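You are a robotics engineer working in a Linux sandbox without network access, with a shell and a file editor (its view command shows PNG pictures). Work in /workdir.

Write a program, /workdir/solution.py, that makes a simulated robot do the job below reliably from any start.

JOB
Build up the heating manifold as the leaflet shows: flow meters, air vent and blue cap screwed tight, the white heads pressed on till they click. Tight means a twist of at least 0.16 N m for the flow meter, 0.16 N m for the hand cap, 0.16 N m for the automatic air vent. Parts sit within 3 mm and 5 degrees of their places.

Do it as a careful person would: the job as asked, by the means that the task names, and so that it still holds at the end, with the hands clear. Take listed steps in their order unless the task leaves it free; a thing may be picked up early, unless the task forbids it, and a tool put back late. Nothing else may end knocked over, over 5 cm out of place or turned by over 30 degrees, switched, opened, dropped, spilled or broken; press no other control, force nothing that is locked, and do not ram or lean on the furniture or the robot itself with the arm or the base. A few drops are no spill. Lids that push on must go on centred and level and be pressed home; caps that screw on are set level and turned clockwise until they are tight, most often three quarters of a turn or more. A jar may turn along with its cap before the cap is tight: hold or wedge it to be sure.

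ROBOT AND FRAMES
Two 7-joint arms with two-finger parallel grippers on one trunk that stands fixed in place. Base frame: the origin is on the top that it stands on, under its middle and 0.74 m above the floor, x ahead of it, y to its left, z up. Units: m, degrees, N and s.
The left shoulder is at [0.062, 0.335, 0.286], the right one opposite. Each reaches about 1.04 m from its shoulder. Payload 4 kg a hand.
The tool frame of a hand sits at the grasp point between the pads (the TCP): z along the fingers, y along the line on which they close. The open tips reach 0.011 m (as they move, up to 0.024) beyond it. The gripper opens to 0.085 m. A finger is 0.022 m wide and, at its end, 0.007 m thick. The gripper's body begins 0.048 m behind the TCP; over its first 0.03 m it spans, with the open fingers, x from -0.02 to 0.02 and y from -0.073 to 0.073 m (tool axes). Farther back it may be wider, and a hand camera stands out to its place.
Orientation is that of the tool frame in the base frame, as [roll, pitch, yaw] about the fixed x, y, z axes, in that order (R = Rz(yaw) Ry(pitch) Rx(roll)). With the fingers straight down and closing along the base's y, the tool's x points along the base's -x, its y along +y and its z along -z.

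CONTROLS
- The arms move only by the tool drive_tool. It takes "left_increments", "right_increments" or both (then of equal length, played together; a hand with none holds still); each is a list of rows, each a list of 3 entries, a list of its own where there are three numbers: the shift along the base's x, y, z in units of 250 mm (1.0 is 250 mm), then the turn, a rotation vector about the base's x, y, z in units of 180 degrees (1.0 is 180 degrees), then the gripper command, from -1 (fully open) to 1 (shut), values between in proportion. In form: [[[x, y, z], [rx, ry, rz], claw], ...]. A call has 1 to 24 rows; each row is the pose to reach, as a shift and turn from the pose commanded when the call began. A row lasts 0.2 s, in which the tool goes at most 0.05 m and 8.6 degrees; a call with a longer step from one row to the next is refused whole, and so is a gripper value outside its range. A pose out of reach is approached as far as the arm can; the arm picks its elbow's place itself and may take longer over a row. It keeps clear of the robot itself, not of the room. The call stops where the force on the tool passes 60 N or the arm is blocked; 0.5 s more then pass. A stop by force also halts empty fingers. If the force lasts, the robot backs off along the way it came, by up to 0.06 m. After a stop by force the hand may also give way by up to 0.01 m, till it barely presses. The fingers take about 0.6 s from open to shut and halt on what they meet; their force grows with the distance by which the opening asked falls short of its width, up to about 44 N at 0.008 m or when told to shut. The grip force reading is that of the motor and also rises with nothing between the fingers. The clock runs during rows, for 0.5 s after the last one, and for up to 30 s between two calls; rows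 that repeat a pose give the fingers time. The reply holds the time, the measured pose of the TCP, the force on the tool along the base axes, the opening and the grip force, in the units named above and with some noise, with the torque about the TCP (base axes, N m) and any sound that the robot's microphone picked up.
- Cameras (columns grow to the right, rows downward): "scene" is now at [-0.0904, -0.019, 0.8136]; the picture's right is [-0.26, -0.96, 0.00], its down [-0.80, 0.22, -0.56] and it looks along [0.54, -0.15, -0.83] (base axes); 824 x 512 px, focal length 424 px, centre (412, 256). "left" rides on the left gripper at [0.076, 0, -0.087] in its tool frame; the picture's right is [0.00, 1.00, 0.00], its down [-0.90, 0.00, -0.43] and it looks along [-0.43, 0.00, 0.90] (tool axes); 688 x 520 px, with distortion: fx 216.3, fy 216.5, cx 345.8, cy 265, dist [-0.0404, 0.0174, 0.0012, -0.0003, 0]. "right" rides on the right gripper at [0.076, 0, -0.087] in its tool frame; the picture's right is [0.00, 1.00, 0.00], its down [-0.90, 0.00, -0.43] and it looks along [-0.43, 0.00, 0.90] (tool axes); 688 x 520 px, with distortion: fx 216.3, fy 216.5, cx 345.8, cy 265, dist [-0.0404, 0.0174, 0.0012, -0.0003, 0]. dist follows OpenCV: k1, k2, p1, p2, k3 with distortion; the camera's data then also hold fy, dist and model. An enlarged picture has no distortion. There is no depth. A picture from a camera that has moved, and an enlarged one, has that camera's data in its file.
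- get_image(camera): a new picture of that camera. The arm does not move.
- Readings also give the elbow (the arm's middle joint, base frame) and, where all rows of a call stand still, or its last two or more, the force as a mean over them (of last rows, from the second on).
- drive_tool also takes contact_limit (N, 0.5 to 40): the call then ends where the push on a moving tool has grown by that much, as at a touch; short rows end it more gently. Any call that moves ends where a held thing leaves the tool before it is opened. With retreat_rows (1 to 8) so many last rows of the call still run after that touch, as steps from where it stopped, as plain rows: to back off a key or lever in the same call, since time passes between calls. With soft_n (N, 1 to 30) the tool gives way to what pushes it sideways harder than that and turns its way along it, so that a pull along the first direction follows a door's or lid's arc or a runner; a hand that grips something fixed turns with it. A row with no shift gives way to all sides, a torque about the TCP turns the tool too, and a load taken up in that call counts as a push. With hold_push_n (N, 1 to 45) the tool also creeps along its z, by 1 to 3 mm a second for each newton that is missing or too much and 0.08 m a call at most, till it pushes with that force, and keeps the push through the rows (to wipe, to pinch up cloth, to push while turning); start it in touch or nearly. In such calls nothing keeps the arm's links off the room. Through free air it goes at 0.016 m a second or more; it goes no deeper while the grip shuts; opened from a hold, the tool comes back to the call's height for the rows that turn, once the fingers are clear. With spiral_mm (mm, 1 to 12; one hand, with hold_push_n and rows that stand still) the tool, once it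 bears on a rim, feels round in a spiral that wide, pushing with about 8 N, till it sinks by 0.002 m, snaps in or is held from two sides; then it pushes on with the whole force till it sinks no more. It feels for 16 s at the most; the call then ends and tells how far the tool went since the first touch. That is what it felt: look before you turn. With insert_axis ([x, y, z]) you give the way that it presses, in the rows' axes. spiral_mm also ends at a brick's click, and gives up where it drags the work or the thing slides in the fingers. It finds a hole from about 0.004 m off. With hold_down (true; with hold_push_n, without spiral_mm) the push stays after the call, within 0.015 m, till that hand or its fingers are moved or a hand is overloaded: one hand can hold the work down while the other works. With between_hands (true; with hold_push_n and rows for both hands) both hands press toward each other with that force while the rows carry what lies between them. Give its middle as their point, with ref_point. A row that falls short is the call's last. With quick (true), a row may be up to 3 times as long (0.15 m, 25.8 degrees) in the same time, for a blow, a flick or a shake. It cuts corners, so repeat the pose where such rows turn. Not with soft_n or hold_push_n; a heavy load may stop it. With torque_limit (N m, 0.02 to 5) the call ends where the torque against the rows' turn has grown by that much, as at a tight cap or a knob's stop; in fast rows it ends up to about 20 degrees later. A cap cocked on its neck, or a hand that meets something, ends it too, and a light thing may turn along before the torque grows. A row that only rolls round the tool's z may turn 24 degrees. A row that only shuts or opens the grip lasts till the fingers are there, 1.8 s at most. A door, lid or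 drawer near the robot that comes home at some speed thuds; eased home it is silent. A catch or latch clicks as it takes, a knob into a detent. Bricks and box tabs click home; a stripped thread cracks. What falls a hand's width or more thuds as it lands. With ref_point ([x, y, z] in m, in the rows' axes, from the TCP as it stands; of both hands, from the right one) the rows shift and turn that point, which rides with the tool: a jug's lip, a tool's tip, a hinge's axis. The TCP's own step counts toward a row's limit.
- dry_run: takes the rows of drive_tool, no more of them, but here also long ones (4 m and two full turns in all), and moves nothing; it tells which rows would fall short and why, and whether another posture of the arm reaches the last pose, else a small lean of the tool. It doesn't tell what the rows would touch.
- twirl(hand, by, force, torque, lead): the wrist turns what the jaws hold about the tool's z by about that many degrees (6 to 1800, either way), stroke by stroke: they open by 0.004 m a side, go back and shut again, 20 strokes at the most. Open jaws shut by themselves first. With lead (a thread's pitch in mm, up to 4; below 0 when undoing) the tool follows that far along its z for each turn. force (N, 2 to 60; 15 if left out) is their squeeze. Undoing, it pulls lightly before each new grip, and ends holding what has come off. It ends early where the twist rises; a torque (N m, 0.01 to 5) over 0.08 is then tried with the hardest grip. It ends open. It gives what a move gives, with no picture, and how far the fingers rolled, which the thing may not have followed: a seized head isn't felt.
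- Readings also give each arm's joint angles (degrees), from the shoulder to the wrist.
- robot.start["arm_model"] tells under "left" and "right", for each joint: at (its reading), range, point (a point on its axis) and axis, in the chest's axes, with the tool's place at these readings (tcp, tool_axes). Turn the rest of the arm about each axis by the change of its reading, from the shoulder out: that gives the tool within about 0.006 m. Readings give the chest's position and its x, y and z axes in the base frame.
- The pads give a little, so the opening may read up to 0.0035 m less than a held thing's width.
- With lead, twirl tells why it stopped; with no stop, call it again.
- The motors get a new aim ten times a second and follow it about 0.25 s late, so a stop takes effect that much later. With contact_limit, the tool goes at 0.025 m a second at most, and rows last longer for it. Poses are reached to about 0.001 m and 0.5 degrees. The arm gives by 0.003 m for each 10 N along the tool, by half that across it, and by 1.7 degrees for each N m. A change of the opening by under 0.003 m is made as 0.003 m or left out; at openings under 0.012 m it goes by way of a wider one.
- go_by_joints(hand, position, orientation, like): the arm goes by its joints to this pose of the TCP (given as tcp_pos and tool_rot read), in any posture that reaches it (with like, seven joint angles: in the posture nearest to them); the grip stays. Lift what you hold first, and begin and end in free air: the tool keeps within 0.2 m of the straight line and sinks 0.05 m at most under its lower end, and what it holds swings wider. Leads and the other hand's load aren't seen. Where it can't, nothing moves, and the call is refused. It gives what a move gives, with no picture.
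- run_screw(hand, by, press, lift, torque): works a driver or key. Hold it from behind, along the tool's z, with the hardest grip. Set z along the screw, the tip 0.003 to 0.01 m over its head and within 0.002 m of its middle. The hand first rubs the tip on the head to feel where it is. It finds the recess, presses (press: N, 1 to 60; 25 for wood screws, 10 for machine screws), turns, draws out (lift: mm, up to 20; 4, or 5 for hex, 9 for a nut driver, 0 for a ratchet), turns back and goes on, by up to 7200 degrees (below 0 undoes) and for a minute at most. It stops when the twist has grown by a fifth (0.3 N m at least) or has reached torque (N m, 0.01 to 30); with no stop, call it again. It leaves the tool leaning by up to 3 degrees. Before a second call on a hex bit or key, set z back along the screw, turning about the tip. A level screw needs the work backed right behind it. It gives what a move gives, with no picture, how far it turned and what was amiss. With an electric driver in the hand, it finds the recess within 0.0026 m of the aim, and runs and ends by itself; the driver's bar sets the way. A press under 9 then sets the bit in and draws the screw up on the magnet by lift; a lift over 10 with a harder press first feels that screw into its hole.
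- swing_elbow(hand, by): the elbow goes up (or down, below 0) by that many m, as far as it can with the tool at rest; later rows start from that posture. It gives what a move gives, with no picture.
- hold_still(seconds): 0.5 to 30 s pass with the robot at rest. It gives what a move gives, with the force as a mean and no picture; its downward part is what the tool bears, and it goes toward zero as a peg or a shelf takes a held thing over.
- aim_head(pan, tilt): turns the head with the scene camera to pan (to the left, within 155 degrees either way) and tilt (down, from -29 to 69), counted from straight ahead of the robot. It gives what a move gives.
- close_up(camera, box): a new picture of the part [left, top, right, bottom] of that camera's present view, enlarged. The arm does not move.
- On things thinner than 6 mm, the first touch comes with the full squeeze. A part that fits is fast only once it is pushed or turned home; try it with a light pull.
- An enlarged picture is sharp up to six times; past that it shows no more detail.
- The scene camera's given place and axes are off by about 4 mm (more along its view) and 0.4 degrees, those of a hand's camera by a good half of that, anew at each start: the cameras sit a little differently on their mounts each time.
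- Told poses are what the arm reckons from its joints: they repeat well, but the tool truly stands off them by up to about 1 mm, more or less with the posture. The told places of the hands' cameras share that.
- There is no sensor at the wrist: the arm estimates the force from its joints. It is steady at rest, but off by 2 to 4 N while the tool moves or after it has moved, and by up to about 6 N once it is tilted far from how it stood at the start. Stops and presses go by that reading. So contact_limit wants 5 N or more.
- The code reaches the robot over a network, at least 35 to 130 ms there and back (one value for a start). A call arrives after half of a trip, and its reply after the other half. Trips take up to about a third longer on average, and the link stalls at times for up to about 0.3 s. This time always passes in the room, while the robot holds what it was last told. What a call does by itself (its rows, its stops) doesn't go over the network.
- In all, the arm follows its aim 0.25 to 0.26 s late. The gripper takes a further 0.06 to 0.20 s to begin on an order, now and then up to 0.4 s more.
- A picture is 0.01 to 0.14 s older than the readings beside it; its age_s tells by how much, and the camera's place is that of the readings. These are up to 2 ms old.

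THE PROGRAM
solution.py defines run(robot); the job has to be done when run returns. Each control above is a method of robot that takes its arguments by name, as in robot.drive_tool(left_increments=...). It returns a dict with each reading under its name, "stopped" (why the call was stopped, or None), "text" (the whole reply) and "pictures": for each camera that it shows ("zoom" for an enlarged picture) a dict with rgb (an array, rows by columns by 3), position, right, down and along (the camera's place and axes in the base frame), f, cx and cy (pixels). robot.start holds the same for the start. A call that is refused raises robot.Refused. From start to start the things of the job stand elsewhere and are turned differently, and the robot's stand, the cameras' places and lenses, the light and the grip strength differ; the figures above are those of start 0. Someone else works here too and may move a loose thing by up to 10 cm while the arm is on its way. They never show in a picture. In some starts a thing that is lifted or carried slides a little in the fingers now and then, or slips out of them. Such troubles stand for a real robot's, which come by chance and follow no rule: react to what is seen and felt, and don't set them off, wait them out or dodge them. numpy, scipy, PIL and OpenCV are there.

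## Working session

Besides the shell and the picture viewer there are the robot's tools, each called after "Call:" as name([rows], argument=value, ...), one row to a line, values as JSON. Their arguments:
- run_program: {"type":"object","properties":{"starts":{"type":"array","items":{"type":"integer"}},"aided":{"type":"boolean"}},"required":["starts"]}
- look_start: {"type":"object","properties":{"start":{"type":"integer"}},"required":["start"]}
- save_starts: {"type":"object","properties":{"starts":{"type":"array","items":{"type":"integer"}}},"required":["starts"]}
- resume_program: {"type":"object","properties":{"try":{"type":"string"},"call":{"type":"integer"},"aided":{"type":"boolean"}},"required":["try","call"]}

Start 0 reads:
time: 0.0
left_tcp_pos: [0.455, 0.066, 0.3759]
left_tool_rot: [-180.0, 0.1, -180.0]
left_ft_force: [0.0, 0.0, 0.0]
left_ft_torque: [0.0, 0.0, 0.0]
left_opening: 0.0853
left_grasp_force: 0.1
left_joint angles: [24.3, 23.4, -15.6, 65.2, 6.2, 92.2, 141.5]
left_elbow: [0.2129, 0.2669, 0.6729]
right_tcp_pos: [0.4066, -0.4232, 0.3134]
right_tool_rot: [180.0, 0.0, 180.0]
right_ft_force: [0.0, 0.0, 0.0]
right_ft_torque: [0.0, 0.0, 0.0]
right_opening: 0.0853
right_grasp_force: 0.0
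right_joint angles: [48.8, 23.0, 89.8, 98.9, -23.3, 81.8, -135.4]
right_elbow: [0.181, -0.2098, 0.671]
chest position: [-0.0003, 0.0, 0.2857]
chest axes: [[1.0, -0.0002, 0.0], [0.0002, 1.0, 0.0], [0.0, 0.0, 1.0]]
head pan, tilt: [-15.3, 55.6]
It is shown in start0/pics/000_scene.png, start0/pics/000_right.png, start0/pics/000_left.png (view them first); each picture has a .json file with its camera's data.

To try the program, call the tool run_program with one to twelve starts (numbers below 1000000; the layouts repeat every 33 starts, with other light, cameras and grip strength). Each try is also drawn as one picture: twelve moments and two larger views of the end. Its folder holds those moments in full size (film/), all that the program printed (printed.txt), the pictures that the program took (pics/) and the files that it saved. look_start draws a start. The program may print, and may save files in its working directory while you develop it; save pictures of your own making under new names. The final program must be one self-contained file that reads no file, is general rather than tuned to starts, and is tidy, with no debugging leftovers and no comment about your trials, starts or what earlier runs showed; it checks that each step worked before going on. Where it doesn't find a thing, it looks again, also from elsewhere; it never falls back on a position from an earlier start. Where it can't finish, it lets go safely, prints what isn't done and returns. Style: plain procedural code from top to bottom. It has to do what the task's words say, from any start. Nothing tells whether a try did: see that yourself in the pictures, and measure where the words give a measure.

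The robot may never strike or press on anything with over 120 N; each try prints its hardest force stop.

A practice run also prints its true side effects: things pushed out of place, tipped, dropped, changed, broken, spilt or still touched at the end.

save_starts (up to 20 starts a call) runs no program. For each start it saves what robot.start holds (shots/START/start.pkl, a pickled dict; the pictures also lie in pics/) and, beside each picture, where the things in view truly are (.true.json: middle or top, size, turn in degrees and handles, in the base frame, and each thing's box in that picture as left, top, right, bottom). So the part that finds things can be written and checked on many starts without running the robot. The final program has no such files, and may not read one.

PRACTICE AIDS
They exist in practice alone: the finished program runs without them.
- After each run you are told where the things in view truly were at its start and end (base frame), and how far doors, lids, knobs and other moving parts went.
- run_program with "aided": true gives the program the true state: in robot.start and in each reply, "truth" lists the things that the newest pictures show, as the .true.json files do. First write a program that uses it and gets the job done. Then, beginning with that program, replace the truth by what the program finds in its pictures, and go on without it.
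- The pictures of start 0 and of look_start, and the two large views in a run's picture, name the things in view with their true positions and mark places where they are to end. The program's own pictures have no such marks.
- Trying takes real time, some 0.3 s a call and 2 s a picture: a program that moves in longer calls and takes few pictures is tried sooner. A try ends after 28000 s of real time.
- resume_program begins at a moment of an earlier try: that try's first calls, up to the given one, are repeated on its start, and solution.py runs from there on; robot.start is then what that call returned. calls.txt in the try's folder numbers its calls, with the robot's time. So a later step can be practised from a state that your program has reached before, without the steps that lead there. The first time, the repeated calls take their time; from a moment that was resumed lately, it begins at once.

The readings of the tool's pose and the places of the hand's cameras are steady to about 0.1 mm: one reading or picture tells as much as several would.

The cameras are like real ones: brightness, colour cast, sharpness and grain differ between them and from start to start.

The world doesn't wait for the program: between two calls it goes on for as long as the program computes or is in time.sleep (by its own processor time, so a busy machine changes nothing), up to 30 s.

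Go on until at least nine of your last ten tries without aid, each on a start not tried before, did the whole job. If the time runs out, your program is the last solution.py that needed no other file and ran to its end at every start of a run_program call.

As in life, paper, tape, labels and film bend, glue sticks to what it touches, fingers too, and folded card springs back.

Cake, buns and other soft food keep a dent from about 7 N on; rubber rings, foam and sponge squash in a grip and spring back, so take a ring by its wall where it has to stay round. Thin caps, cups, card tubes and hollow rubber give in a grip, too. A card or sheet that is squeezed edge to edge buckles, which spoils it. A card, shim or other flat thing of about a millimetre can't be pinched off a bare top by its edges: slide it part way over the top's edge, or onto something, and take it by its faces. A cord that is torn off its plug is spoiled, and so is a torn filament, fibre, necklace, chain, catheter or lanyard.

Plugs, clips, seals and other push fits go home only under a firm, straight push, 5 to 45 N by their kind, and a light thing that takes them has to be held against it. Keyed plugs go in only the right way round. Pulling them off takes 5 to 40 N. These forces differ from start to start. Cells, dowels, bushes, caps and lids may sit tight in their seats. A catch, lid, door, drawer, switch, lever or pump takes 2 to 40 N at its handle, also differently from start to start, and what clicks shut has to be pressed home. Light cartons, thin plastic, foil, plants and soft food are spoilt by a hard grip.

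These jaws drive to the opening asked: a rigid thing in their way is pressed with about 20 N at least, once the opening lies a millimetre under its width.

```bash
cd /workdir; ls -laR . | head -50; cat start0/pics/*.json; nproc; free -g; python3 -c "import numpy, scipy, cv2; print(numpy.__version__, scipy.__version__, cv2.__version__)"
```

```text
.:
total 16
drwxr-xr-x  4 agent agent 4096 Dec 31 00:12 .
drwxr-xr-x 22 root  root  4096 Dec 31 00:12 ..
drwxr-xr-x  2 agent agent 4096 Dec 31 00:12 pics
drwxr-xr-x  3 agent agent 4096 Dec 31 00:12 start0

./pics:
total 8
drwxr-xr-x 2 agent agent 4096 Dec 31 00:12 .
drwxr-xr-x 4 agent agent 4096 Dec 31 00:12 ..

./start0:
total 12
drwxr-xr-x 3 agent agent 4096 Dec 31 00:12 .
drwxr-xr-x 4 agent agent 4096 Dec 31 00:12 ..
drwxr-xr-x 2 agent agent 4096 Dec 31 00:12 pics

./start0/pics:
total 1608
drwxr-xr-x 2 agent agent   4096 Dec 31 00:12 .
drwxr-xr-x 3 agent agent   4096 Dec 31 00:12 ..
-rw-r--r-- 1 agent agent    273 Jan  1  1970 000_left.json
-rw-r--r-- 1 agent agent 503472 Jan  1  1970 000_left.png
-rw-r--r-- 1 agent agent    272 Jan  1  1970 000_right.json
-rw-r--r-- 1 agent agent 499140 Jan  1  1970 000_right.png
-rw-r--r-- 1 agent agent    200 Jan  1  1970 000_scene.json
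-rw-r--r-- 1 agent agent 619064 Jan  1  1970 000_scene.png
{"position": [0.38, 0.0646, 0.4636], "right": [0.0005, 1.0, -0.0023], "down": [0.9023, 0.0005, 0.4312], "along": [0.4312, -0.0024, -0.9023], "f": 216.3, "cx": 345.8, "cy": 265.0, "fy": 216.5, "dist": [-0.0404, 0.0174, 0.0012, -0.0003, 0], "model": "radial", "age_s": 0.047}{"position": [0.3314, -0.4236, 0.3997], "right": [0.0006, 1.0, -0.0015], "down": [0.9028, 0.0001, 0.43], "along": [0.43, -0.0015, -0.9028], "f": 216.3, "cx": 345.8, "cy": 265.0, "fy": 216.5, "dist": [-0.0404, 0.0174, 0.0012, -0.0003, 0], "model": "radial", "age_s": 0.036}{"position": [-0.0904, -0.019, 0.8136], "right": [-0.2636, -0.9646, 0.0], "down": [-0.7963, 0.2176, -0.5644], "along": [0.5444, -0.1488, -0.8255], "f": 424.3, "cx": 412.0, "cy": 256.0, "age_s": 0.049}2
               total        used        free      shared  buff/cache   available
Mem:               3           0           3           0           0           3
Swap:              0           0           0
2.3.5 1.16.1 4.12.0
```

View /workdir/start0/pics/000_scene.png

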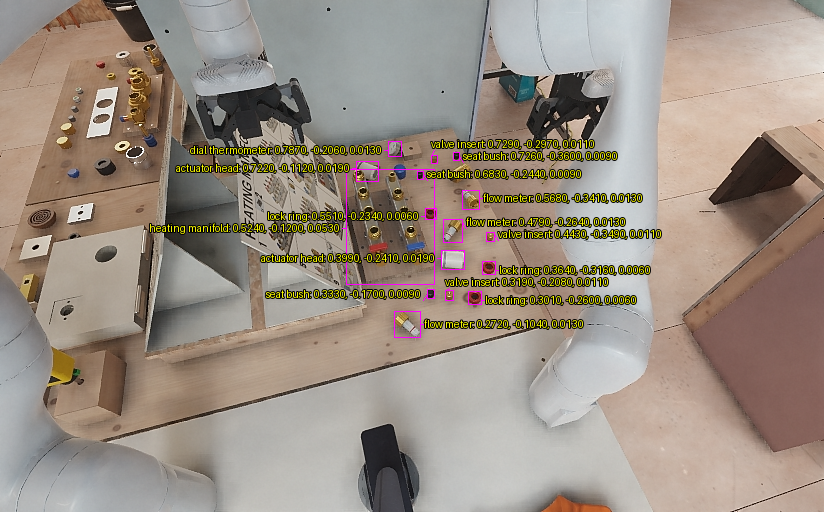

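View /workdir/start0/pics/000_right.png

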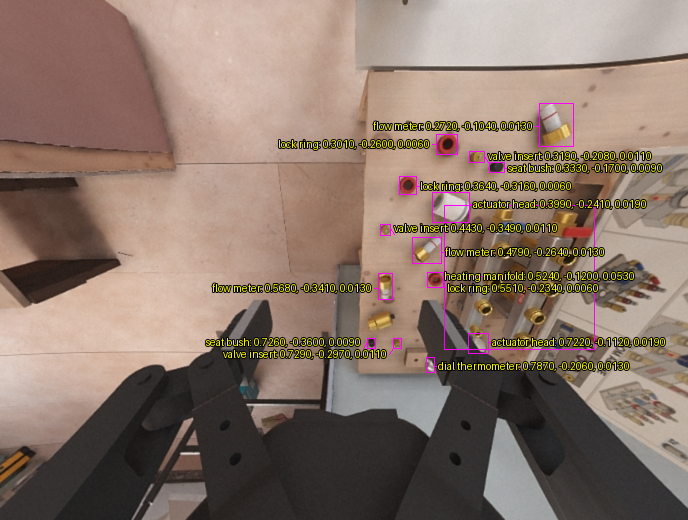

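View /workdir/start0/pics/000_left.png

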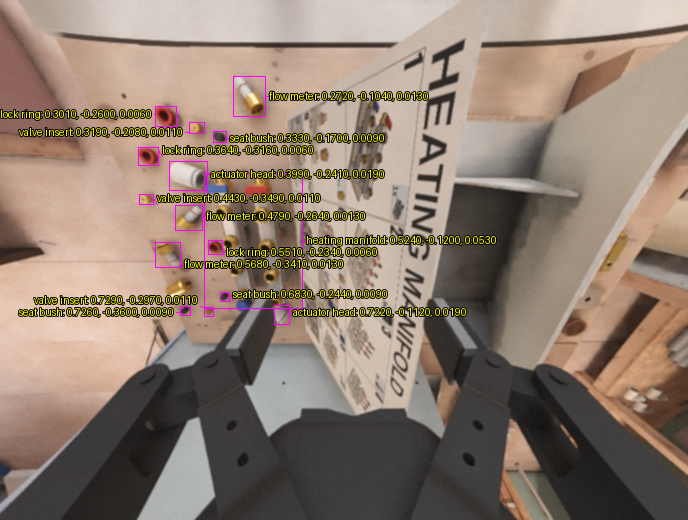

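Call:
save_starts(starts=[0,1,2,3,4,5,6,7,8,9,10,11,12,13,14,15,16,17,18,19])

```text
shots/0: start.pkl, pics/000_scene.true.json, pics/000_right.true.json, pics/000_left.true.json
shots/1: start.pkl, pics/000_scene.true.json, pics/000_right.true.json, pics/000_left.true.json
shots/2: start.pkl, pics/000_scene.true.json, pics/000_right.true.json, pics/000_left.true.json
shots/3: start.pkl, pics/000_scene.true.json, pics/000_right.true.json, pics/000_left.true.json
shots/4: start.pkl, pics/000_scene.true.json, pics/000_right.true.json, pics/000_left.true.json
shots/5: start.pkl, pics/000_scene.true.json, pics/000_right.true.json, pics/000_left.true.json
shots/6: start.pkl, pics/000_scene.true.json, pics/000_right.true.json, pics/000_left.true.json
shots/7: start.pkl, pics/000_scene.true.json, pics/000_right.true.json, pics/000_left.true.json
shots/8: start.pkl, pics/000_scene.true.json, pics/000_right.true.json, pics/000_left.true.json
shots/9: start.pkl, pics/000_scene.true.json, pics/000_right.true.json, pics/000_left.true.json
shots/10: start.pkl, pics/000_scene.true.json, pics/000_right.true.json, pics/000_left.true.json
shots/11: start.pkl, pics/000_scene.true.json, pics/000_right.true.json, pics/000_left.true.json
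shots/12: start.pkl, pics/000_scene.true.json, pics/000_right.true.json, pics/000_left.true.json
shots/13: start.pkl, pics/000_scene.true.json, pics/000_right.true.json, pics/000_left.true.json
shots/14: start.pkl, pics/000_scene.true.json, pics/000_right.true.json, pics/000_left.true.json
shots/15: start.pkl, pics/000_scene.true.json, pics/000_right.true.json, pics/000_left.true.json
shots/16: start.pkl, pics/000_scene.true.json, pics/000_right.true.json, pics/000_left.true.json
shots/17: start.pkl, pics/000_scene.true.json, pics/000_right.true.json, pics/000_left.true.json
shots/18: start.pkl, pics/000_scene.true.json, pics/000_right.true.json, pics/000_left.true.json
shots/19: start.pkl, pics/000_scene.true.json, pics/000_right.true.json, pics/000_left.true.json
```

Call:
look_start(start=1)

```text
time: 0.0
left_tcp_pos: [0.5432, 0.0119, 0.3024]
left_tool_rot: [180.0, 0.0, 180.0]
left_ft_force: [0.0, 0.0, 0.0]
left_ft_torque: [0.0, 0.0, 0.0]
left_opening: 0.0853
left_grasp_force: 0.0
left_joint angles: [27.5, 39.8, -13.9, 50.9, 8.8, 90.2, 141.8]
left_elbow: [0.3002, 0.2109, 0.6101]
right_tcp_pos: [0.3859, -0.4938, 0.3233]
right_tool_rot: [180.0, 0.0, 180.0]
right_ft_force: [0.0, 0.0, 0.0]
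right_ft_torque: [0.0, 0.0, 0.0]
right_opening: 0.0853
right_grasp_force: 0.0
right_joint angles: [1.7, 8.2, 33.5, 95.7, -4.6, 77.5, -147.4]
right_elbow: [0.1239, -0.3351, 0.7019]
chest position: [0.0, -0.0002, 0.2859]
chest axes: [[1.0, 0.0, 0.0], [0.0, 1.0, 0.0], [0.0, 0.0, 1.0]]
head pan, tilt: [-17.1, 48.4]
pictures: runs/002_start1/pics/000_scene.png, runs/002_start1/pics/000_right.png, runs/002_start1/pics/000_left.png
```

```bash
cd /workdir; ls shots/0 shots/0/pics; cat shots/0/pics/000_scene.true.json; echo; cat shots/0/pics/000_right.true.json; python3 -c "
import pickle
d=pickle.load(open('shots/0/start.pkl','rb'))
for k,v in d.items():
    if k=='pictures':
        for c,p in v.items(): print(c,{a:(b if a!='rgb' else b.shape) for a,b in p.items()})
    else: print(k,repr(v))
"
```

```text
shots/0:
pics
start.pkl

shots/0/pics:
000_left.json
000_left.png
000_left.true.json
000_right.json
000_right.png
000_right.true.json
000_scene.json
000_scene.png
000_scene.true.json
{"time_s": 0.0, "things": [{"name": "heating manifold", "centre": [0.524, -0.12, 0.053], "size": [0.256, 0.156, 0.106], "yaw": 0.0, "tilt": 0, "foot_top_z": [0.0, 0.106], "box": [346, 169, 434, 284]}, {"name": "seat bush", "centre": [0.683, -0.244, 0.009], "size": [0.016, 0.016, 0.017], "yaw": 21.0, "tilt": 0, "foot_top_z": [0.0, 0.017], "box": [417, 171, 423, 179]}, {"name": "lock ring", "centre": [0.301, -0.26, 0.006], "size": [0.027, 0.027, 0.012], "yaw": 93.0, "tilt": 0, "foot_top_z": [0.0, 0.012], "box": [468, 291, 481, 304]}, {"name": "valve insert", "centre": [0.319, -0.208, 0.011], "size": [0.016, 0.016, 0.022], "yaw": -141.0, "tilt": 0, "foot_top_z": [0.0, 0.022], "box": [445, 290, 453, 300]}, {"name": "seat bush", "centre": [0.333, -0.17, 0.009], "size": [0.016, 0.016, 0.017], "yaw":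 144.0, "tilt": 0, "foot_top_z": [0.0, 0.017], "box": [427, 289, 434, 298]}, {"name": "lock ring", "centre": [0.364, -0.316, 0.006], "size": [0.027, 0.027, 0.012], "yaw": 46.0, "tilt": 0, "foot_top_z": [0.0, 0.012], "box": [482, 261, 495, 274]}, {"name": "valve insert", "centre": [0.443, -0.349, 0.011], "size": [0.016, 0.016, 0.022], "yaw": 58.0, "tilt": 0, "foot_top_z": [0.0, 0.022], "box": [486, 232, 494, 241]}, {"name": "seat bush", "centre": [0.726, -0.36, 0.009], "size": [0.016, 0.016, 0.017], "yaw": -56.0, "tilt": 0, "foot_top_z": [0.0, 0.017], "box": [453, 152, 459, 160]}, {"name": "lock ring", "centre": [0.551, -0.234, 0.006], "size": [0.027, 0.027, 0.012], "yaw": 4.0, "tilt": 0, "foot_top_z": [0.0, 0.012], "box": [425, 208, 436, 219]}, {"name": "valve insert", "centre": [0.729, -0.297, 0.011], "size": [0.016, 0.016, 0.022], "yaw": -27.0, "tilt": 0, "foot_top_z": [0.0, 0.022], "box": [431, 155, 437, 163]}, {"name": "dial thermometer", "centre": [0.787, -0.206, 0.013], "size": [0.04, 0.04, 0.031], "yaw": -10.0, "tilt": 50, "foot_top_z": [-0.015, 0.041], "box": [388, 141, 401, 156]}, {"name": "flow meter", "centre": [0.479, -0.264, 0.013], "size": [0.03, 0.03, 0.054], "yaw": 131.0, "tilt": 101, "foot_top_z": [-0.007, 0.033], "box": [443, 219, 462, 242]}, {"name": "flow meter", "centre": [0.272, -0.104, 0.013], "size": [0.03, 0.03, 0.054], "yaw": -146.0, "tilt": 101, "foot_top_z": [-0.007, 0.033], "box": [394, 311, 420, 337]}, {"name": "flow meter", "centre": [0.568, -0.341, 0.013], "size": [0.03, 0.03, 0.054], "yaw": 7.0, "tilt": 101, "foot_top_z": [-0.007, 0.033], "box": [462, 190, 479, 209]}, {"name": "actuator head", "centre": [0.399, -0.241, 0.019], "size": [0.038, 0.038, 0.048], "yaw": 69.0, "tilt": 90, "foot_top_z": [0.0, 0.038], "box": [441, 250, 464, 269]},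 {"name": "actuator head", "centre": [0.722, -0.112, 0.019], "size": [0.038, 0.038, 0.048], "yaw": 48.0, "tilt": 90, "foot_top_z": [0.0, 0.038], "box": [356, 161, 378, 181]}]}
{"time_s": 0.0, "things": [{"name": "heating manifold", "centre": [0.524, -0.12, 0.053], "size": [0.256, 0.156, 0.106], "yaw": 0.0, "tilt": 0, "foot_top_z": [0.0, 0.106], "box": [444, 205, 594, 349]}, {"name": "seat bush", "centre": [0.683, -0.244, 0.009], "size": [0.016, 0.016, 0.017], "yaw": 21.0, "tilt": 0, "foot_top_z": [0.0, 0.017]}, {"name": "lock ring", "centre": [0.301, -0.26, 0.006], "size": [0.027, 0.027, 0.012], "yaw": 93.0, "tilt": 0, "foot_top_z": [0.0, 0.012], "box": [436, 134, 457, 154]}, {"name": "valve insert", "centre": [0.319, -0.208, 0.011], "size": [0.016, 0.016, 0.022], "yaw": -141.0, "tilt": 0, "foot_top_z": [0.0, 0.022], "box": [469, 151, 484, 162]}, {"name": "seat bush", "centre": [0.333, -0.17, 0.009], "size": [0.016, 0.016, 0.017], "yaw": 144.0, "tilt": 0, "foot_top_z": [0.0, 0.017], "box": [489, 162, 504, 172]}, {"name": "lock ring", "centre": [0.364, -0.316, 0.006], "size": [0.027, 0.027, 0.012], "yaw": 46.0, "tilt": 0, "foot_top_z": [0.0, 0.012], "box": [399, 176, 416, 194]}, {"name": "valve insert", "centre": [0.443, -0.349, 0.011], "size": [0.016, 0.016, 0.022], "yaw": 58.0, "tilt": 0, "foot_top_z": [0.0, 0.022], "box": [380, 224, 390, 235]}, {"name": "seat bush", "centre": [0.726, -0.36, 0.009], "size": [0.016, 0.016, 0.017], "yaw": -56.0, "tilt": 0, "foot_top_z": [0.0, 0.017], "box": [367, 338, 375, 348]}, {"name": "lock ring", "centre": [0.551, -0.234, 0.006], "size": [0.027, 0.027, 0.012], "yaw": 4.0, "tilt": 0, "foot_top_z": [0.0, 0.012], "box": [427, 272, 443, 287]}, {"name": "valve insert", "centre": [0.729, -0.297, 0.011], "size": [0.016, 0.016, 0.022], "yaw":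 -27.0, "tilt": 0, "foot_top_z": [0.0, 0.022], "box": [393, 338, 401, 348]}, {"name": "dial thermometer", "centre": [0.787, -0.206, 0.013], "size": [0.04, 0.04, 0.031], "yaw": -10.0, "tilt": 50, "foot_top_z": [-0.015, 0.041], "box": [426, 357, 434, 372]}, {"name": "flow meter", "centre": [0.479, -0.264, 0.013], "size": [0.03, 0.03, 0.054], "yaw": 131.0, "tilt": 101, "foot_top_z": [-0.007, 0.033], "box": [412, 237, 441, 263]}, {"name": "flow meter", "centre": [0.272, -0.104, 0.013], "size": [0.03, 0.03, 0.054], "yaw": -146.0, "tilt": 101, "foot_top_z": [-0.007, 0.033], "box": [539, 103, 573, 146]}, {"name": "flow meter", "centre": [0.568, -0.341, 0.013], "size": [0.03, 0.03, 0.054], "yaw": 7.0, "tilt": 101, "foot_top_z": [-0.007, 0.033], "box": [378, 273, 392, 299]}, {"name": "actuator head", "centre": [0.399, -0.241, 0.019], "size": [0.038, 0.038, 0.048], "yaw": 69.0, "tilt": 90, "foot_top_z": [0.0, 0.038], "box": [432, 192, 469, 222]}, {"name": "actuator head", "centre": [0.722, -0.112, 0.019], "size": [0.038, 0.038, 0.048], "yaw": 48.0, "tilt": 90, "foot_top_z": [0.0, 0.038], "box": [468, 333, 488, 353]}]}stopped None
text 'time: 0.0\nleft_tcp_pos: [0.455, 0.066, 0.3759]\nleft_tool_rot: [-180.0, 0.1, -180.0]\nleft_ft_force: [0.0, 0.0, 0.0]\nleft_ft_torque: [0.0, 0.0, 0.0]\nleft_opening: 0.0853\nleft_grasp_force: 0.1\nleft_joint angles: [24.3, 23.4, -15.6, 65.2, 6.2, 92.2, 141.5]\nleft_elbow: [0.2129, 0.2669, 0.6729]\nright_tcp_pos: [0.4066, -0.4232, 0.3134]\nright_tool_rot: [180.0, 0.0, 180.0]\nright_ft_force: [0.0, 0.0, 0.0]\nright_ft_torque: [0.0, 0.0, 0.0]\nright_opening: 0.0853\nright_grasp_force: 0.0\nright_joint angles: [48.8, 23.0, 89.8, 98.9, -23.3, 81.8, -135.4]\nright_elbow: [0.181, -0.2098, 0.671]\nchest position: [-0.0003, 0.0, 0.2857]\nchest axes: [[1.0, -0.0002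, 0.0], [0.0002, 1.0, 0.0], [0.0, 0.0, 1.0]]\nhead pan, tilt: [-15.3, 55.6]'
time 0.0
left_tcp_pos [0.455, 0.066, 0.3759]
left_tool_rot [-180.0, 0.1, -180.0]
left_ft_force [0.0, 0.0, 0.0]
left_ft_torque [0.0, 0.0, 0.0]
left_opening 0.0853
left_grasp_force 0.1
left_joint angles [24.3, 23.4, -15.6, 65.2, 6.2, 92.2, 141.5]
left_elbow [0.2129, 0.2669, 0.6729]
right_tcp_pos [0.4066, -0.4232, 0.3134]
right_tool_rot [180.0, 0.0, 180.0]
right_ft_force [0.0, 0.0, 0.0]
right_ft_torque [0.0, 0.0, 0.0]
right_opening 0.0853
right_grasp_force 0.0
right_joint angles [48.8, 23.0, 89.8, 98.9, -23.3, 81.8, -135.4]
right_elbow [0.181, -0.2098, 0.671]
chest position [-0.0003, 0.0, 0.2857]
chest axes [[1.0, -0.0002, 0.0], [0.0002, 1.0, 0.0], [0.0, 0.0, 1.0]]
head pan, tilt [-15.3, 55.6]
scene {'position': array([-0.0904, -0.019 ,  0.8136]), 'right': array([-0.2636, -0.9646,  0.    ]), 'down': array([-0.7963,  0.2176, -0.5644]), 'along': array([ 0.5444, -0.1488, -0.8255]), 'f': 424.3, 'cx': 412.0, 'cy': 256.0, 'age_s': 0.049, 'rgb': (512, 824, 3)}
right {'position': array([ 0.3314, -0.4236,  0.3997]), 'right': array([ 6.0e-04,  1.0e+00, -1.5e-03]), 'down': array([9.028e-01, 1.000e-04, 4.300e-01]), 'along': array([ 0.43  , -0.0015, -0.9028]), 'f': 216.3, 'cx': 345.8, 'cy': 265.0, 'fy': 216.5, 'dist': array([-0.0404,  0.0174,  0.0012, -0.0003,  0.    ]), 'model': 'radial', 'age_s': 0.036, 'rgb': (520, 688, 3)}
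left {'position': array([0.38  , 0.0646, 0.4636]), 'right': array([ 5.0e-04,  1.0e+00, -2.3e-03]), 'down': array([9.023e-01, 5.000e-04, 4.312e-01]), 'along': array([ 0.4312, -0.0024, -0.9023]), 'f': 216.3, 'cx': 345.8, 'cy': 265.0, 'fy': 216.5, 'dist': array([-0.0404,  0.0174,  0.0012, -0.0003,  0.    ]), 'model': 'radial', 'age_s': 0.047, 'rgb': (520, 688, 3)}
arm_model {'left': {'at': [24.33, 23.39, -15.65, 65.16, 6.19, 92.17, 141.48], 'range': [[-175.0, 175.0], [-126.0, 126.0], [-175.0, 175.0], [2.0, 145.0], [-175.0, 175.0], [-117.0, 117.0], [-175.0, 175.0]], 'point': [[0.06, 0.33, -0.1283], [0.0622, 0.3349, 0.0], [0.1409, 0.3063, 0.1931], [0.2131, 0.2669, 0.3869], [0.3721, 0.1323, 0.3956], [0.4548, 0.0662, 0.3997], [0.4548, 0.0661, 0.2323]], 'axis': [[0.0, 0.0, -1.0], [0.4121, 0.9112, 0.0], [0.3617, -0.1636, 0.9178], [0.6224, 0.7754, -0.1071], [0.7819, -0.6223, 0.0386], [0.6227, 0.7825, 0.0007], [0.001, 0.0001, -1.0]], 'slides': [False, False, False, False, False, False, False], 'tcp': [0.455, 0.0661, 0.0902], 'tool_axes': [[-1.0, -0.0001, -0.001], [-0.0001, 1.0, 0.0001], [0.001, 0.0001, -1.0]]}, 'right': {'at': [48.77, 23.0, 89.81, 98.91, -23.26, 81.78, -135.43], 'range': [[-175.0, 175.0], [-126.0, 126.0], [-175.0, 175.0], [2.0, 145.0], [-175.0, 175.0], [-117.0, 117.0], [-175.0, 175.0]], 'point': [[0.06, -0.33, -0.1283], [0.064, -0.3335, 0.0], [0.123, -0.2759, 0.1937], [0.181, -0.2097, 0.3849], [0.3319, -0.35, 0.3524], [0.4067, -0.4234, 0.3372], [0.4067, -0.4232, 0.1697]], 'axis': [[0.0, 0.0, 1.0], [-0.7521, 0.6591, 0.0], [-0.2575, -0.2938, -0.9205], [0.6042, 0.6945, -0.3907], [-0.7051, 0.6943, 0.1439], [0.7016, 0.7126, 0.0001], [0.0005, -0.0006, 1.0]], 'slides': [False, False, False, False, False, False, False], 'tcp': [0.4066, -0.4231, 0.0277], 'tool_axes': [[-1.0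, -0.0002, 0.0005], [-0.0002, 1.0, 0.0006], [-0.0005, 0.0006, -1.0]]}}
```

View /workdir/runs/002_start1/pics/000_scene.png

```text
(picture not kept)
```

```bash
cd /workdir; python3 - <<'E'
import json,glob,pickle
for s in range(20):
    d=pickle.load(open(f'shots/{s}/start.pkl','rb'))
    print('==',s,d['left_tcp_pos'],d['left_tool_rot'],d['right_tcp_pos'],d['right_tool_rot'],d['head pan, tilt'],d['right_joint angles'], d['chest position'])
    seen={}
    for c in ['scene','left','right']:
        for t in json.load(open(f'shots/{s}/pics/000_{c}.true.json'))['things']:
            seen[(t['name'],tuple(t['centre']))]=t
    if s<6:
      for k,t in sorted(seen.items()):
        print('   ',t['name'],t['centre'],t['size'],t['yaw'],t['tilt'], {k:v for k,v in t.items() if k not in('name','centre','size','yaw','tilt','box','foot_top_z')})
    else:
      for k,t in sorted(seen.items()):
        if t['name']=='heating manifold': print('   ',t['name'],t['centre'],t['size'],t['yaw'],t['tilt'], len(seen))
E
```

```text
== 0 [0.455, 0.066, 0.3759] [-180.0, 0.1, -180.0] [0.4066, -0.4232, 0.3134] [180.0, 0.0, 180.0] [-15.3, 55.6] [48.8, 23.0, 89.8, 98.9, -23.3, 81.8, -135.4] [-0.0003, 0.0, 0.2857]
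    actuator head [0.399, -0.241, 0.019] [0.038, 0.038, 0.048] 69.0 90 {}
    actuator head [0.722, -0.112, 0.019] [0.038, 0.038, 0.048] 48.0 90 {}
    dial thermometer [0.787, -0.206, 0.013] [0.04, 0.04, 0.031] -10.0 50 {}
    flow meter [0.272, -0.104, 0.013] [0.03, 0.03, 0.054] -146.0 101 {}
    flow meter [0.479, -0.264, 0.013] [0.03, 0.03, 0.054] 131.0 101 {}
    flow meter [0.568, -0.341, 0.013] [0.03, 0.03, 0.054] 7.0 101 {}
    heating manifold [0.524, -0.12, 0.053] [0.256, 0.156, 0.106] 0.0 0 {}
    lock ring [0.301, -0.26, 0.006] [0.027, 0.027, 0.012] 93.0 0 {}
    lock ring [0.364, -0.316, 0.006] [0.027, 0.027, 0.012] 46.0 0 {}
    lock ring [0.551, -0.234, 0.006] [0.027, 0.027, 0.012] 4.0 0 {}
    seat bush [0.333, -0.17, 0.009] [0.016, 0.016, 0.017] 144.0 0 {}
    seat bush [0.683, -0.244, 0.009] [0.016, 0.016, 0.017] 21.0 0 {}
    seat bush [0.726, -0.36, 0.009] [0.016, 0.016, 0.017] -56.0 0 {}
    valve insert [0.319, -0.208, 0.011] [0.016, 0.016, 0.022] -141.0 0 {}
    valve insert [0.443, -0.349, 0.011] [0.016, 0.016, 0.022] 58.0 0 {}
    valve insert [0.729, -0.297, 0.011] [0.016, 0.016, 0.022] -27.0 0 {}
== 1 [0.5432, 0.0119, 0.3024] [180.0, 0.0, 180.0] [0.3859, -0.4938, 0.3233] [180.0, 0.0, 180.0] [-17.1, 48.4] [1.7, 8.2, 33.5, 95.7, -4.6, 77.5, -147.4] [0.0, -0.0002, 0.2859]
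    actuator head [0.511, -0.366, 0.019] [0.038, 0.038, 0.048] 7.0 90 {}
    actuator head [0.823, -0.23, 0.019] [0.038, 0.038, 0.048] 5.0 90 {}
    dial thermometer [0.759, -0.059, 0.016] [0.04, 0.04, 0.031] -42.0 0 {}
    flow meter [0.255, -0.32, 0.013] [0.03, 0.03, 0.054] -106.0 101 {}
    flow meter [0.286, -0.083, 0.013] [0.03, 0.03, 0.054] -170.0 101 {}
    flow meter [0.33, -0.198, 0.013] [0.03, 0.03, 0.054] 33.0 101 {}
    hand cap [0.721, -0.253, 0.014] [0.032, 0.032, 0.028] 136.0 0 {}
    heating manifold [0.52, -0.134, 0.053] [0.256, 0.156, 0.106] -3.0 0 {}
    lock ring [0.336, -0.297, 0.006] [0.027, 0.027, 0.012] 72.0 0 {}
    lock ring [0.337, -0.137, 0.006] [0.027, 0.027, 0.012] -20.0 0 {}
    lock ring [0.736, -0.325, 0.006] [0.027, 0.027, 0.012] -178.0 0 {}
    seat bush [0.456, -0.321, 0.009] [0.016, 0.016, 0.017] 164.0 0 {}
    seat bush [0.581, -0.265, 0.009] [0.016, 0.016, 0.017] -75.0 0 {}
    valve insert [0.418, -0.309, 0.011] [0.016, 0.016, 0.022] 46.0 0 {}
    valve insert [0.58, -0.318, 0.011] [0.016, 0.016, 0.022] 153.0 0 {}
    valve insert [0.697, -0.196, 0.011] [0.016, 0.016, 0.022] -110.0 0 {}
== 2 [0.4552, -0.0607, 0.376] [180.0, 0.1, -179.9] [0.4082, -0.4973, 0.3537] [180.0, 0.0, -180.0] [-24.7, 53.2] [3.7, 10.9, 36.7, 87.6, -6.5, 83.7, -146.8] [-0.0001, -0.0001, 0.2859]
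    actuator head [0.501, -0.36, 0.019] [0.038, 0.038, 0.048] -170.0 90 {}
    actuator head [0.65, -0.322, 0.019] [0.038, 0.038, 0.048] -1.0 90 {}
    dial thermometer [0.766, -0.345, 0.016] [0.04, 0.04, 0.031] 108.0 0 {}
    flow meter [0.24, -0.336, 0.013] [0.03, 0.03, 0.054] 175.0 101 {}
    flow meter [0.28, -0.199, 0.013] [0.03, 0.03, 0.054] 44.0 101 {}
    flow meter [0.434, -0.424, 0.013] [0.03, 0.03, 0.054] -124.0 101 {}
    heating manifold [0.474, -0.22, 0.053] [0.256, 0.156, 0.106] 0.0 0 {}
    lock ring [0.228, -0.284, 0.006] [0.027, 0.027, 0.012] -33.0 0 {}
    lock ring [0.25, -0.439, 0.006] [0.027, 0.027, 0.012] -4.0 0 {}
    lock ring [0.331, -0.448, 0.006] [0.027, 0.027, 0.012] -144.0 0 {}
    seat bush [0.384, -0.34, 0.009] [0.016, 0.016, 0.017] 99.0 0 {}
    seat bush [0.516, -0.417, 0.009] [0.016, 0.016, 0.017] -116.0 0 {}
    seat bush [0.68, -0.431, 0.009] [0.016, 0.016, 0.017] 160.0 0 {}
    valve insert [0.338, -0.397, 0.011] [0.016, 0.016, 0.022] -97.0 0 {}
    valve insert [0.588, -0.374, 0.011] [0.016, 0.016, 0.022] -68.0 0 {}
    valve insert [0.763, -0.26, 0.011] [0.016, 0.016, 0.022] -31.0 0 {}
== 3 [0.4599, 0.0032, 0.3751] [180.0, 0.0, 179.9] [0.4071, -0.3603, 0.3395] [179.9, 0.1, -180.0] [-38.1, 45.8] [112.0, -37.1, 75.1, 96.5, 35.7, 93.6, 142.2] [0.0001, -0.0, 0.2859]
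    actuator head [0.578, -0.303, 0.019] [0.038, 0.038, 0.048] 22.0 90 {}
    actuator head [0.692, -0.208, 0.019] [0.038, 0.038, 0.048] -75.0 90 {}
    dial thermometer [0.715, -0.128, 0.016] [0.04, 0.04, 0.031] -148.0 0 {}
    flow meter [0.26, -0.199, 0.013] [0.03, 0.03, 0.054] -79.0 101 {}
    flow meter [0.351, -0.3, 0.013] [0.03, 0.03, 0.054] -163.0 101 {}
    flow meter [0.45, -0.25, 0.013] [0.03, 0.03, 0.054] 81.0 101 {}
    heating manifold [0.524, -0.12, 0.053] [0.256, 0.156, 0.106] 0.0 0 {}
    lock ring [0.338, -0.153, 0.006] [0.027, 0.027, 0.012] -88.0 0 {}
    lock ring [0.424, -0.328, 0.006] [0.027, 0.027, 0.012] 171.0 0 {}
    lock ring [0.515, -0.267, 0.006] [0.027, 0.027, 0.012] 22.0 0 {}
    seat bush [0.289, -0.08, 0.009] [0.016, 0.016, 0.017] -173.0 0 {}
    seat bush [0.344, -0.204, 0.009] [0.016, 0.016, 0.017] -12.0 0 {}
    seat bush [0.581, -0.233, 0.009] [0.016, 0.016, 0.017] -161.0 0 {}
    valve insert [0.377, -0.237, 0.011] [0.016, 0.016, 0.022] -89.0 0 {}
    valve insert [0.617, -0.252, 0.011] [0.016, 0.016, 0.022] 179.0 0 {}
    valve insert [0.792, -0.2, 0.011] [0.016, 0.016, 0.022] -34.0 0 {}
== 4 [0.4575, -0.0477, 0.3752] [-179.9, -0.1, 180.0] [0.455, -0.5992, 0.3007] [180.0, 0.0, 179.9] [-0.8, 57.5] [-14.6, 25.2, 31.4, 78.2, -13.0, 80.2, -134.3] [-0.0001, -0.0001, 0.2858]
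    actuator head [0.575, -0.311, 0.019] [0.038, 0.038, 0.048] 10.0 90 {}
    actuator head [0.777, -0.237, 0.019] [0.038, 0.038, 0.048] -175.0 90 {}
    dial thermometer [0.718, -0.126, 0.016] [0.04, 0.04, 0.031] -131.0 0 {}
    flow meter [0.264, -0.282, 0.013] [0.03, 0.03, 0.054] -75.0 101 {}
    flow meter [0.422, -0.389, 0.013] [0.03, 0.03, 0.054] 137.0 101 {}
    flow meter [0.511, -0.349, 0.013] [0.03, 0.03, 0.054] -92.0 101 {}
    heating manifold [0.524, -0.17, 0.053] [0.256, 0.156, 0.106] 0.0 0 {}
    lock ring [0.29, -0.179, 0.006] [0.027, 0.027, 0.012] 57.0 0 {}
    lock ring [0.344, -0.186, 0.006] [0.027, 0.027, 0.012] -151.0 0 {}
    lock ring [0.376, -0.322, 0.006] [0.027, 0.027, 0.012] 123.0 0 {}
    seat bush [0.556, -0.413, 0.009] [0.016, 0.016, 0.017] -123.0 0 {}
    seat bush [0.6, -0.403, 0.009] [0.016, 0.016, 0.017] -140.0 0 {}
    seat bush [0.731, -0.405, 0.009] [0.016, 0.016, 0.017] -2.0 0 {}
    valve insert [0.307, -0.129, 0.011] [0.016, 0.016, 0.022] -61.0 0 {}
    valve insert [0.43, -0.304, 0.011] [0.016, 0.016, 0.022] 36.0 0 {}
    valve insert [0.725, -0.321, 0.011] [0.016, 0.016, 0.022] -116.0 0 {}
== 5 [0.4573, 0.0551, 0.3756] [-180.0, 0.1, -179.9] [0.388, -0.3813, 0.3011] [-180.0, 0.1, -180.0] [-14.4, 53.1] [108.2, -42.7, 71.3, 104.7, 40.1, 91.3, 138.2] [0.0, -0.0, 0.2859]
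    actuator head [0.629, -0.272, 0.019] [0.038, 0.038, 0.048] 164.0 90 {}
    actuator head [0.715, -0.259, 0.024] [0.038, 0.038, 0.048] 9.0 0 {}
    dial thermometer [0.742, -0.191, 0.016] [0.04, 0.04, 0.031] -113.0 0 {}
    flow meter [0.27, -0.146, 0.013] [0.03, 0.03, 0.054] -99.0 101 {}
    flow meter [0.419, -0.254, 0.013] [0.03, 0.03, 0.054] -92.0 101 {}
    flow meter [0.553, -0.258, 0.013] [0.03, 0.03, 0.054] -113.0 101 {}
    heating manifold [0.524, -0.12, 0.053] [0.256, 0.156, 0.106] 0.0 0 {}
    lock ring [0.29, -0.267, 0.006] [0.027, 0.027, 0.012] 55.0 0 {}
    lock ring [0.344, -0.084, 0.006] [0.027, 0.027, 0.012] -43.0 0 {}
    lock ring [0.354, -0.22, 0.006] [0.027, 0.027, 0.012] -48.0 0 {}
    seat bush [0.243, -0.287, 0.009] [0.016, 0.016, 0.017] -123.0 0 {}
    seat bush [0.465, -0.252, 0.009] [0.016, 0.016, 0.017] 34.0 0 {}
    seat bush [0.731, -0.339, 0.009] [0.016, 0.016, 0.017] -123.0 0 {}
    valve insert [0.392, -0.31, 0.011] [0.016, 0.016, 0.022] 10.0 0 {}
    valve insert [0.592, -0.34, 0.011] [0.016, 0.016, 0.022] 113.0 0 {}
    valve insert [0.65, -0.358, 0.011] [0.016, 0.016, 0.022] -179.0 0 {}
== 6 [0.4563, -0.057, 0.3754] [180.0, 0.0, -180.0] [0.4335, -0.4638, 0.3514] [180.0, 0.1, -180.0] [-14.1, 52.5] [21.8, 15.1, 55.5, 86.6, -12.5, 84.8, -146.1] [-0.0003, 0.0001, 0.2857]
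    heating manifold [0.524, -0.12, 0.053] [0.256, 0.156, 0.106] 0.0 0 16
== 7 [0.4593, 0.0179, 0.3697] [-179.9, 0.0, 179.9] [0.3914, -0.4474, 0.3444] [180.0, 0.0, 180.0] [-24.8, 57.0] [48.1, 19.3, 91.5, 95.3, -19.4, 85.5, -134.9] [-0.0, -0.0001, 0.2858]
    heating manifold [0.508, -0.132, 0.053] [0.256, 0.156, 0.106] -5.0 0 16
== 8 [0.4588, -0.0284, 0.3755] [179.9, 0.0, -180.0] [0.4435, -0.4079, 0.3409] [-179.9, 0.0, -180.0] [-23.2, 50.2] [41.9, 21.0, 76.1, 89.4, -20.3, 85.6, -145.0] [0.0001, 0.0, 0.2859]
    heating manifold [0.574, -0.17, 0.053] [0.256, 0.156, 0.106] 0.0 0 16
== 9 [0.4586, -0.0271, 0.3756] [180.0, -0.1, 180.0] [0.3905, -0.5643, 0.2943] [-180.0, 0.1, 180.0] [-15.6, 50.7] [-17.8, 14.5, 23.0, 93.0, -5.9, 73.6, -138.2] [0.0001, 0.0002, 0.2856]
    heating manifold [0.508, -0.185, 0.053] [0.256, 0.156, 0.106] -1.0 0 16
== 10 [0.5437, 0.0043, 0.3131] [-180.0, 0.0, -180.0] [0.4803, -0.4902, 0.2753] [-179.9, 0.1, 180.0] [-35.1, 57.6] [9.3, 24.4, 45.1, 87.9, -17.6, 75.0, -142.1] [-0.0002, 0.0001, 0.2859]
    heating manifold [0.524, -0.12, 0.053] [0.256, 0.156, 0.106] 0.0 0 16
== 11 [0.4556, -0.0587, 0.3747] [-180.0, -0.1, -179.9] [0.4294, -0.4569, 0.355] [-179.9, 0.2, -180.0] [-11.7, 54.8] [26.2, 14.7, 59.7, 87.2, -12.7, 85.2, -146.3] [0.0, 0.0001, 0.2857]
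    heating manifold [0.524, -0.12, 0.053] [0.256, 0.156, 0.106] 0.0 0 16
== 12 [0.4583, -0.0367, 0.3765] [-179.9, 0.0, -180.0] [0.4467, -0.6055, 0.2854] [-180.0, 0.0, -180.0] [0.2, 50.4] [-21.7, 24.2, 21.4, 80.8, -8.8, 76.6, -136.6] [0.0001, -0.0001, 0.2858]
    heating manifold [0.524, -0.12, 0.053] [0.256, 0.156, 0.106] 0.0 0 16
== 13 [0.4585, -0.0358, 0.3758] [180.0, 0.0, -179.9] [0.4992, -0.5602, 0.2793] [179.9, 0.0, -180.0] [-28.9, 58.9] [-5.0, 29.5, 38.3, 77.4, -18.1, 79.2, -137.0] [0.0002, 0.0, 0.2857]
    heating manifold [0.524, -0.12, 0.053] [0.256, 0.156, 0.106] 0.0 0 16
== 14 [0.4593, 0.0253, 0.375] [-180.0, 0.0, 180.0] [0.3888, -0.2461, 0.3723] [179.9, 0.1, 179.9] [-20.2, 52.3] [124.5, -26.5, 79.2, 92.5, 26.0, 92.4, 134.6] [-0.0001, -0.0003, 0.2858]
    heating manifold [0.524, -0.12, 0.053] [0.256, 0.156, 0.106] 0.0 0 16
== 15 [0.4536, -0.0757, 0.3757] [180.0, 0.0, 180.0] [0.4422, -0.5707, 0.3467] [180.0, 0.1, 180.0] [-17.1, 52.0] [-6.2, 21.3, 39.8, 76.8, -13.5, 86.5, -135.1] [0.0001, -0.0001, 0.2859]
    heating manifold [0.574, -0.22, 0.053] [0.256, 0.156, 0.106] 0.0 0 16
== 16 [0.5431, -0.0249, 0.301] [-180.0, 0.0, 180.0] [0.4431, -0.5226, 0.3126] [-179.9, 0.0, 179.9] [-26.0, 53.9] [0.8, 18.6, 38.6, 86.5, -11.6, 78.9, -141.5] [0.0003, -0.0001, 0.286]
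    heating manifold [0.474, -0.17, 0.053] [0.256, 0.156, 0.106] 0.0 0 16
== 17 [0.4597, -0.0089, 0.3755] [180.0, 0.0, -180.0] [0.4457, -0.4745, 0.3534] [180.0, 0.1, -179.9] [-19.4, 50.6] [19.3, 17.9, 56.1, 83.6, -14.8, 86.3, -143.5] [-0.0, 0.0001, 0.2857]
    heating manifold [0.524, -0.12, 0.053] [0.256, 0.156, 0.106] 0.0 0 16
== 18 [0.4595, 0.0165, 0.3706] [180.0, 0.0, -180.0] [0.4528, -0.4029, 0.3335] [180.0, 0.1, -180.0] [-18.9, 54.5] [41.0, 22.5, 75.1, 89.2, -21.8, 85.0, -145.1] [-0.0, -0.0001, 0.2859]
    heating manifold [0.524, -0.12, 0.053] [0.256, 0.156, 0.106] 0.0 0 16
== 19 [0.4541, 0.0729, 0.3491] [-179.9, 0.0, 179.9] [0.3812, -0.3866, 0.319] [179.9, 0.0, -179.7] [-11.3, 53.4] [107.1, -43.7, 67.5, 102.8, 39.9, 95.5, 138.0] [-0.0, -0.0, 0.2858]
    heating manifold [0.524, -0.12, 0.053] [0.256, 0.156, 0.106] 0.0 0 16
```

Call:
save_starts(starts=[20,21,22,23,24,25,26,27,28,29,30,31,32,33,34])

```text
shots/20: start.pkl, pics/000_scene.true.json, pics/000_right.true.json, pics/000_left.true.json
shots/21: start.pkl, pics/000_scene.true.json, pics/000_right.true.json, pics/000_left.true.json
shots/22: start.pkl, pics/000_scene.true.json, pics/000_right.true.json, pics/000_left.true.json
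shots/23: start.pkl, pics/000_scene.true.json, pics/000_right.true.json, pics/000_left.true.json
shots/24: start.pkl, pics/000_scene.true.json, pics/000_right.true.json, pics/000_left.true.json
shots/25: start.pkl, pics/000_scene.true.json, pics/000_right.true.json, pics/000_left.true.json
shots/26: start.pkl, pics/000_scene.true.json, pics/000_right.true.json, pics/000_left.true.json
shots/27: start.pkl, pics/000_scene.true.json, pics/000_right.true.json, pics/000_left.true.json
shots/28: start.pkl, pics/000_scene.true.json, pics/000_right.true.json, pics/000_left.true.json
shots/29: start.pkl, pics/000_scene.true.json, pics/000_right.true.json, pics/000_left.true.json
shots/30: start.pkl, pics/000_scene.true.json, pics/000_right.true.json, pics/000_left.true.json
shots/31: start.pkl, pics/000_scene.true.json, pics/000_right.true.json, pics/000_left.true.json
shots/32: start.pkl, pics/000_scene.true.json, pics/000_right.true.json, pics/000_left.true.json
shots/33: start.pkl, pics/000_scene.true.json, pics/000_right.true.json, pics/000_left.true.json
shots/34: start.pkl, pics/000_scene.true.json, pics/000_right.true.json, pics/000_left.true.json
```

```bash
cd /workdir; mkdir -p dev; cat > dev/base.py <<'E'
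import numpy as np, cv2, pickle
from scipy.spatial.transform import Rotation as Rot

def rot_of(rpy): return Rot.from_euler('xyz', rpy, degrees=True).as_matrix()
def rz(a): return Rot.from_euler('z', a, degrees=True).as_matrix()
def ry(a): return Rot.from_euler('y', a, degrees=True).as_matrix()
def rx(a): return Rot.from_euler('x', a, degrees=True).as_matrix()
DOWN = rot_of([180,0,180])
S = {}
def note(r):
    S['r']=r
    return r
def pose(h):
    r=S['r']
    return np.array(r[h+'_tcp_pos']), rot_of(r[h+'_tool_rot'])
def move(robot,h,p,R,claw=-1,step=0.045,**kw):
    while True:
        p0,R0=pose(h)
        d=np.array(p)-p0
        rv=Rot.from_matrix(R@R0.T).as_rotvec(degrees=True)
        n=max(1,int(np.ceil(max(np.linalg.norm(d)/step,np.linalg.norm(rv)/8))))
        rows=[[list(d*(i/n)/0.25),list(rv*(i/n)/180),claw] for i in range(1,min(n,24)+1)]
        r=note(robot.drive_tool(**{h+'_increments':rows},**kw))
        if n<=24 or r['stopped']: return r
def look_R(along, down_hint):
    # tool rotation so that camera looks along
    a=np.array(along,float);a/=np.linalg.norm(a)
    d=np.array(down_hint,float);d-=a*(a@d);d/=np.linalg.norm(d)
    r=np.cross(d,a)
    C=np.array([[0,1,0],[-0.9026,0,-0.4305],[-0.4305,0,0.9026]]).T
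    return np.array([r,d,a]).T@C.T
E
cat dev/base.py > solution.py; cat >> solution.py <<'E'
def run(robot):
    note(robot.start)
    p,R=pose('left')
    r=move(robot,'left',[0.35,0.45,0.42],R)
    print(r['text']); print(r.keys(), r['pictures'].keys())
    r=robot.get_image(camera='scene')
    print(r['text'])
    robot.close_up(camera='scene',box=[220,100,400,320])
    robot.close_up(camera='scene',box=[330,130,530,340])
    # camera looks at leaflet
    for cam,tgt in [([0.52,-0.20,0.33],[0.52,0.05,0.15])]:
        R=look_R(np.array(tgt)-cam,[0,0,-1])
        print(R)
        R=look_R(np.array(tgt)-cam,[0,0,1])
        print(R)
        p=np.array(cam)-R@np.array([0.076,0,-0.087])
        r=move(robot,'right',p,R)
        print(r['text'])
        robot.get_image(camera='right')
        for b in [[0,0,344,260],[344,0,688,260],[172,0,516,260],[172,130,516,390]]:
            r=robot.close_up(camera='right',box=b)
            print({k:(v if k!='rgb' else v.shape) for k,v in r['pictures']['zoom'].items()})
E
```

```text
(no output)
```

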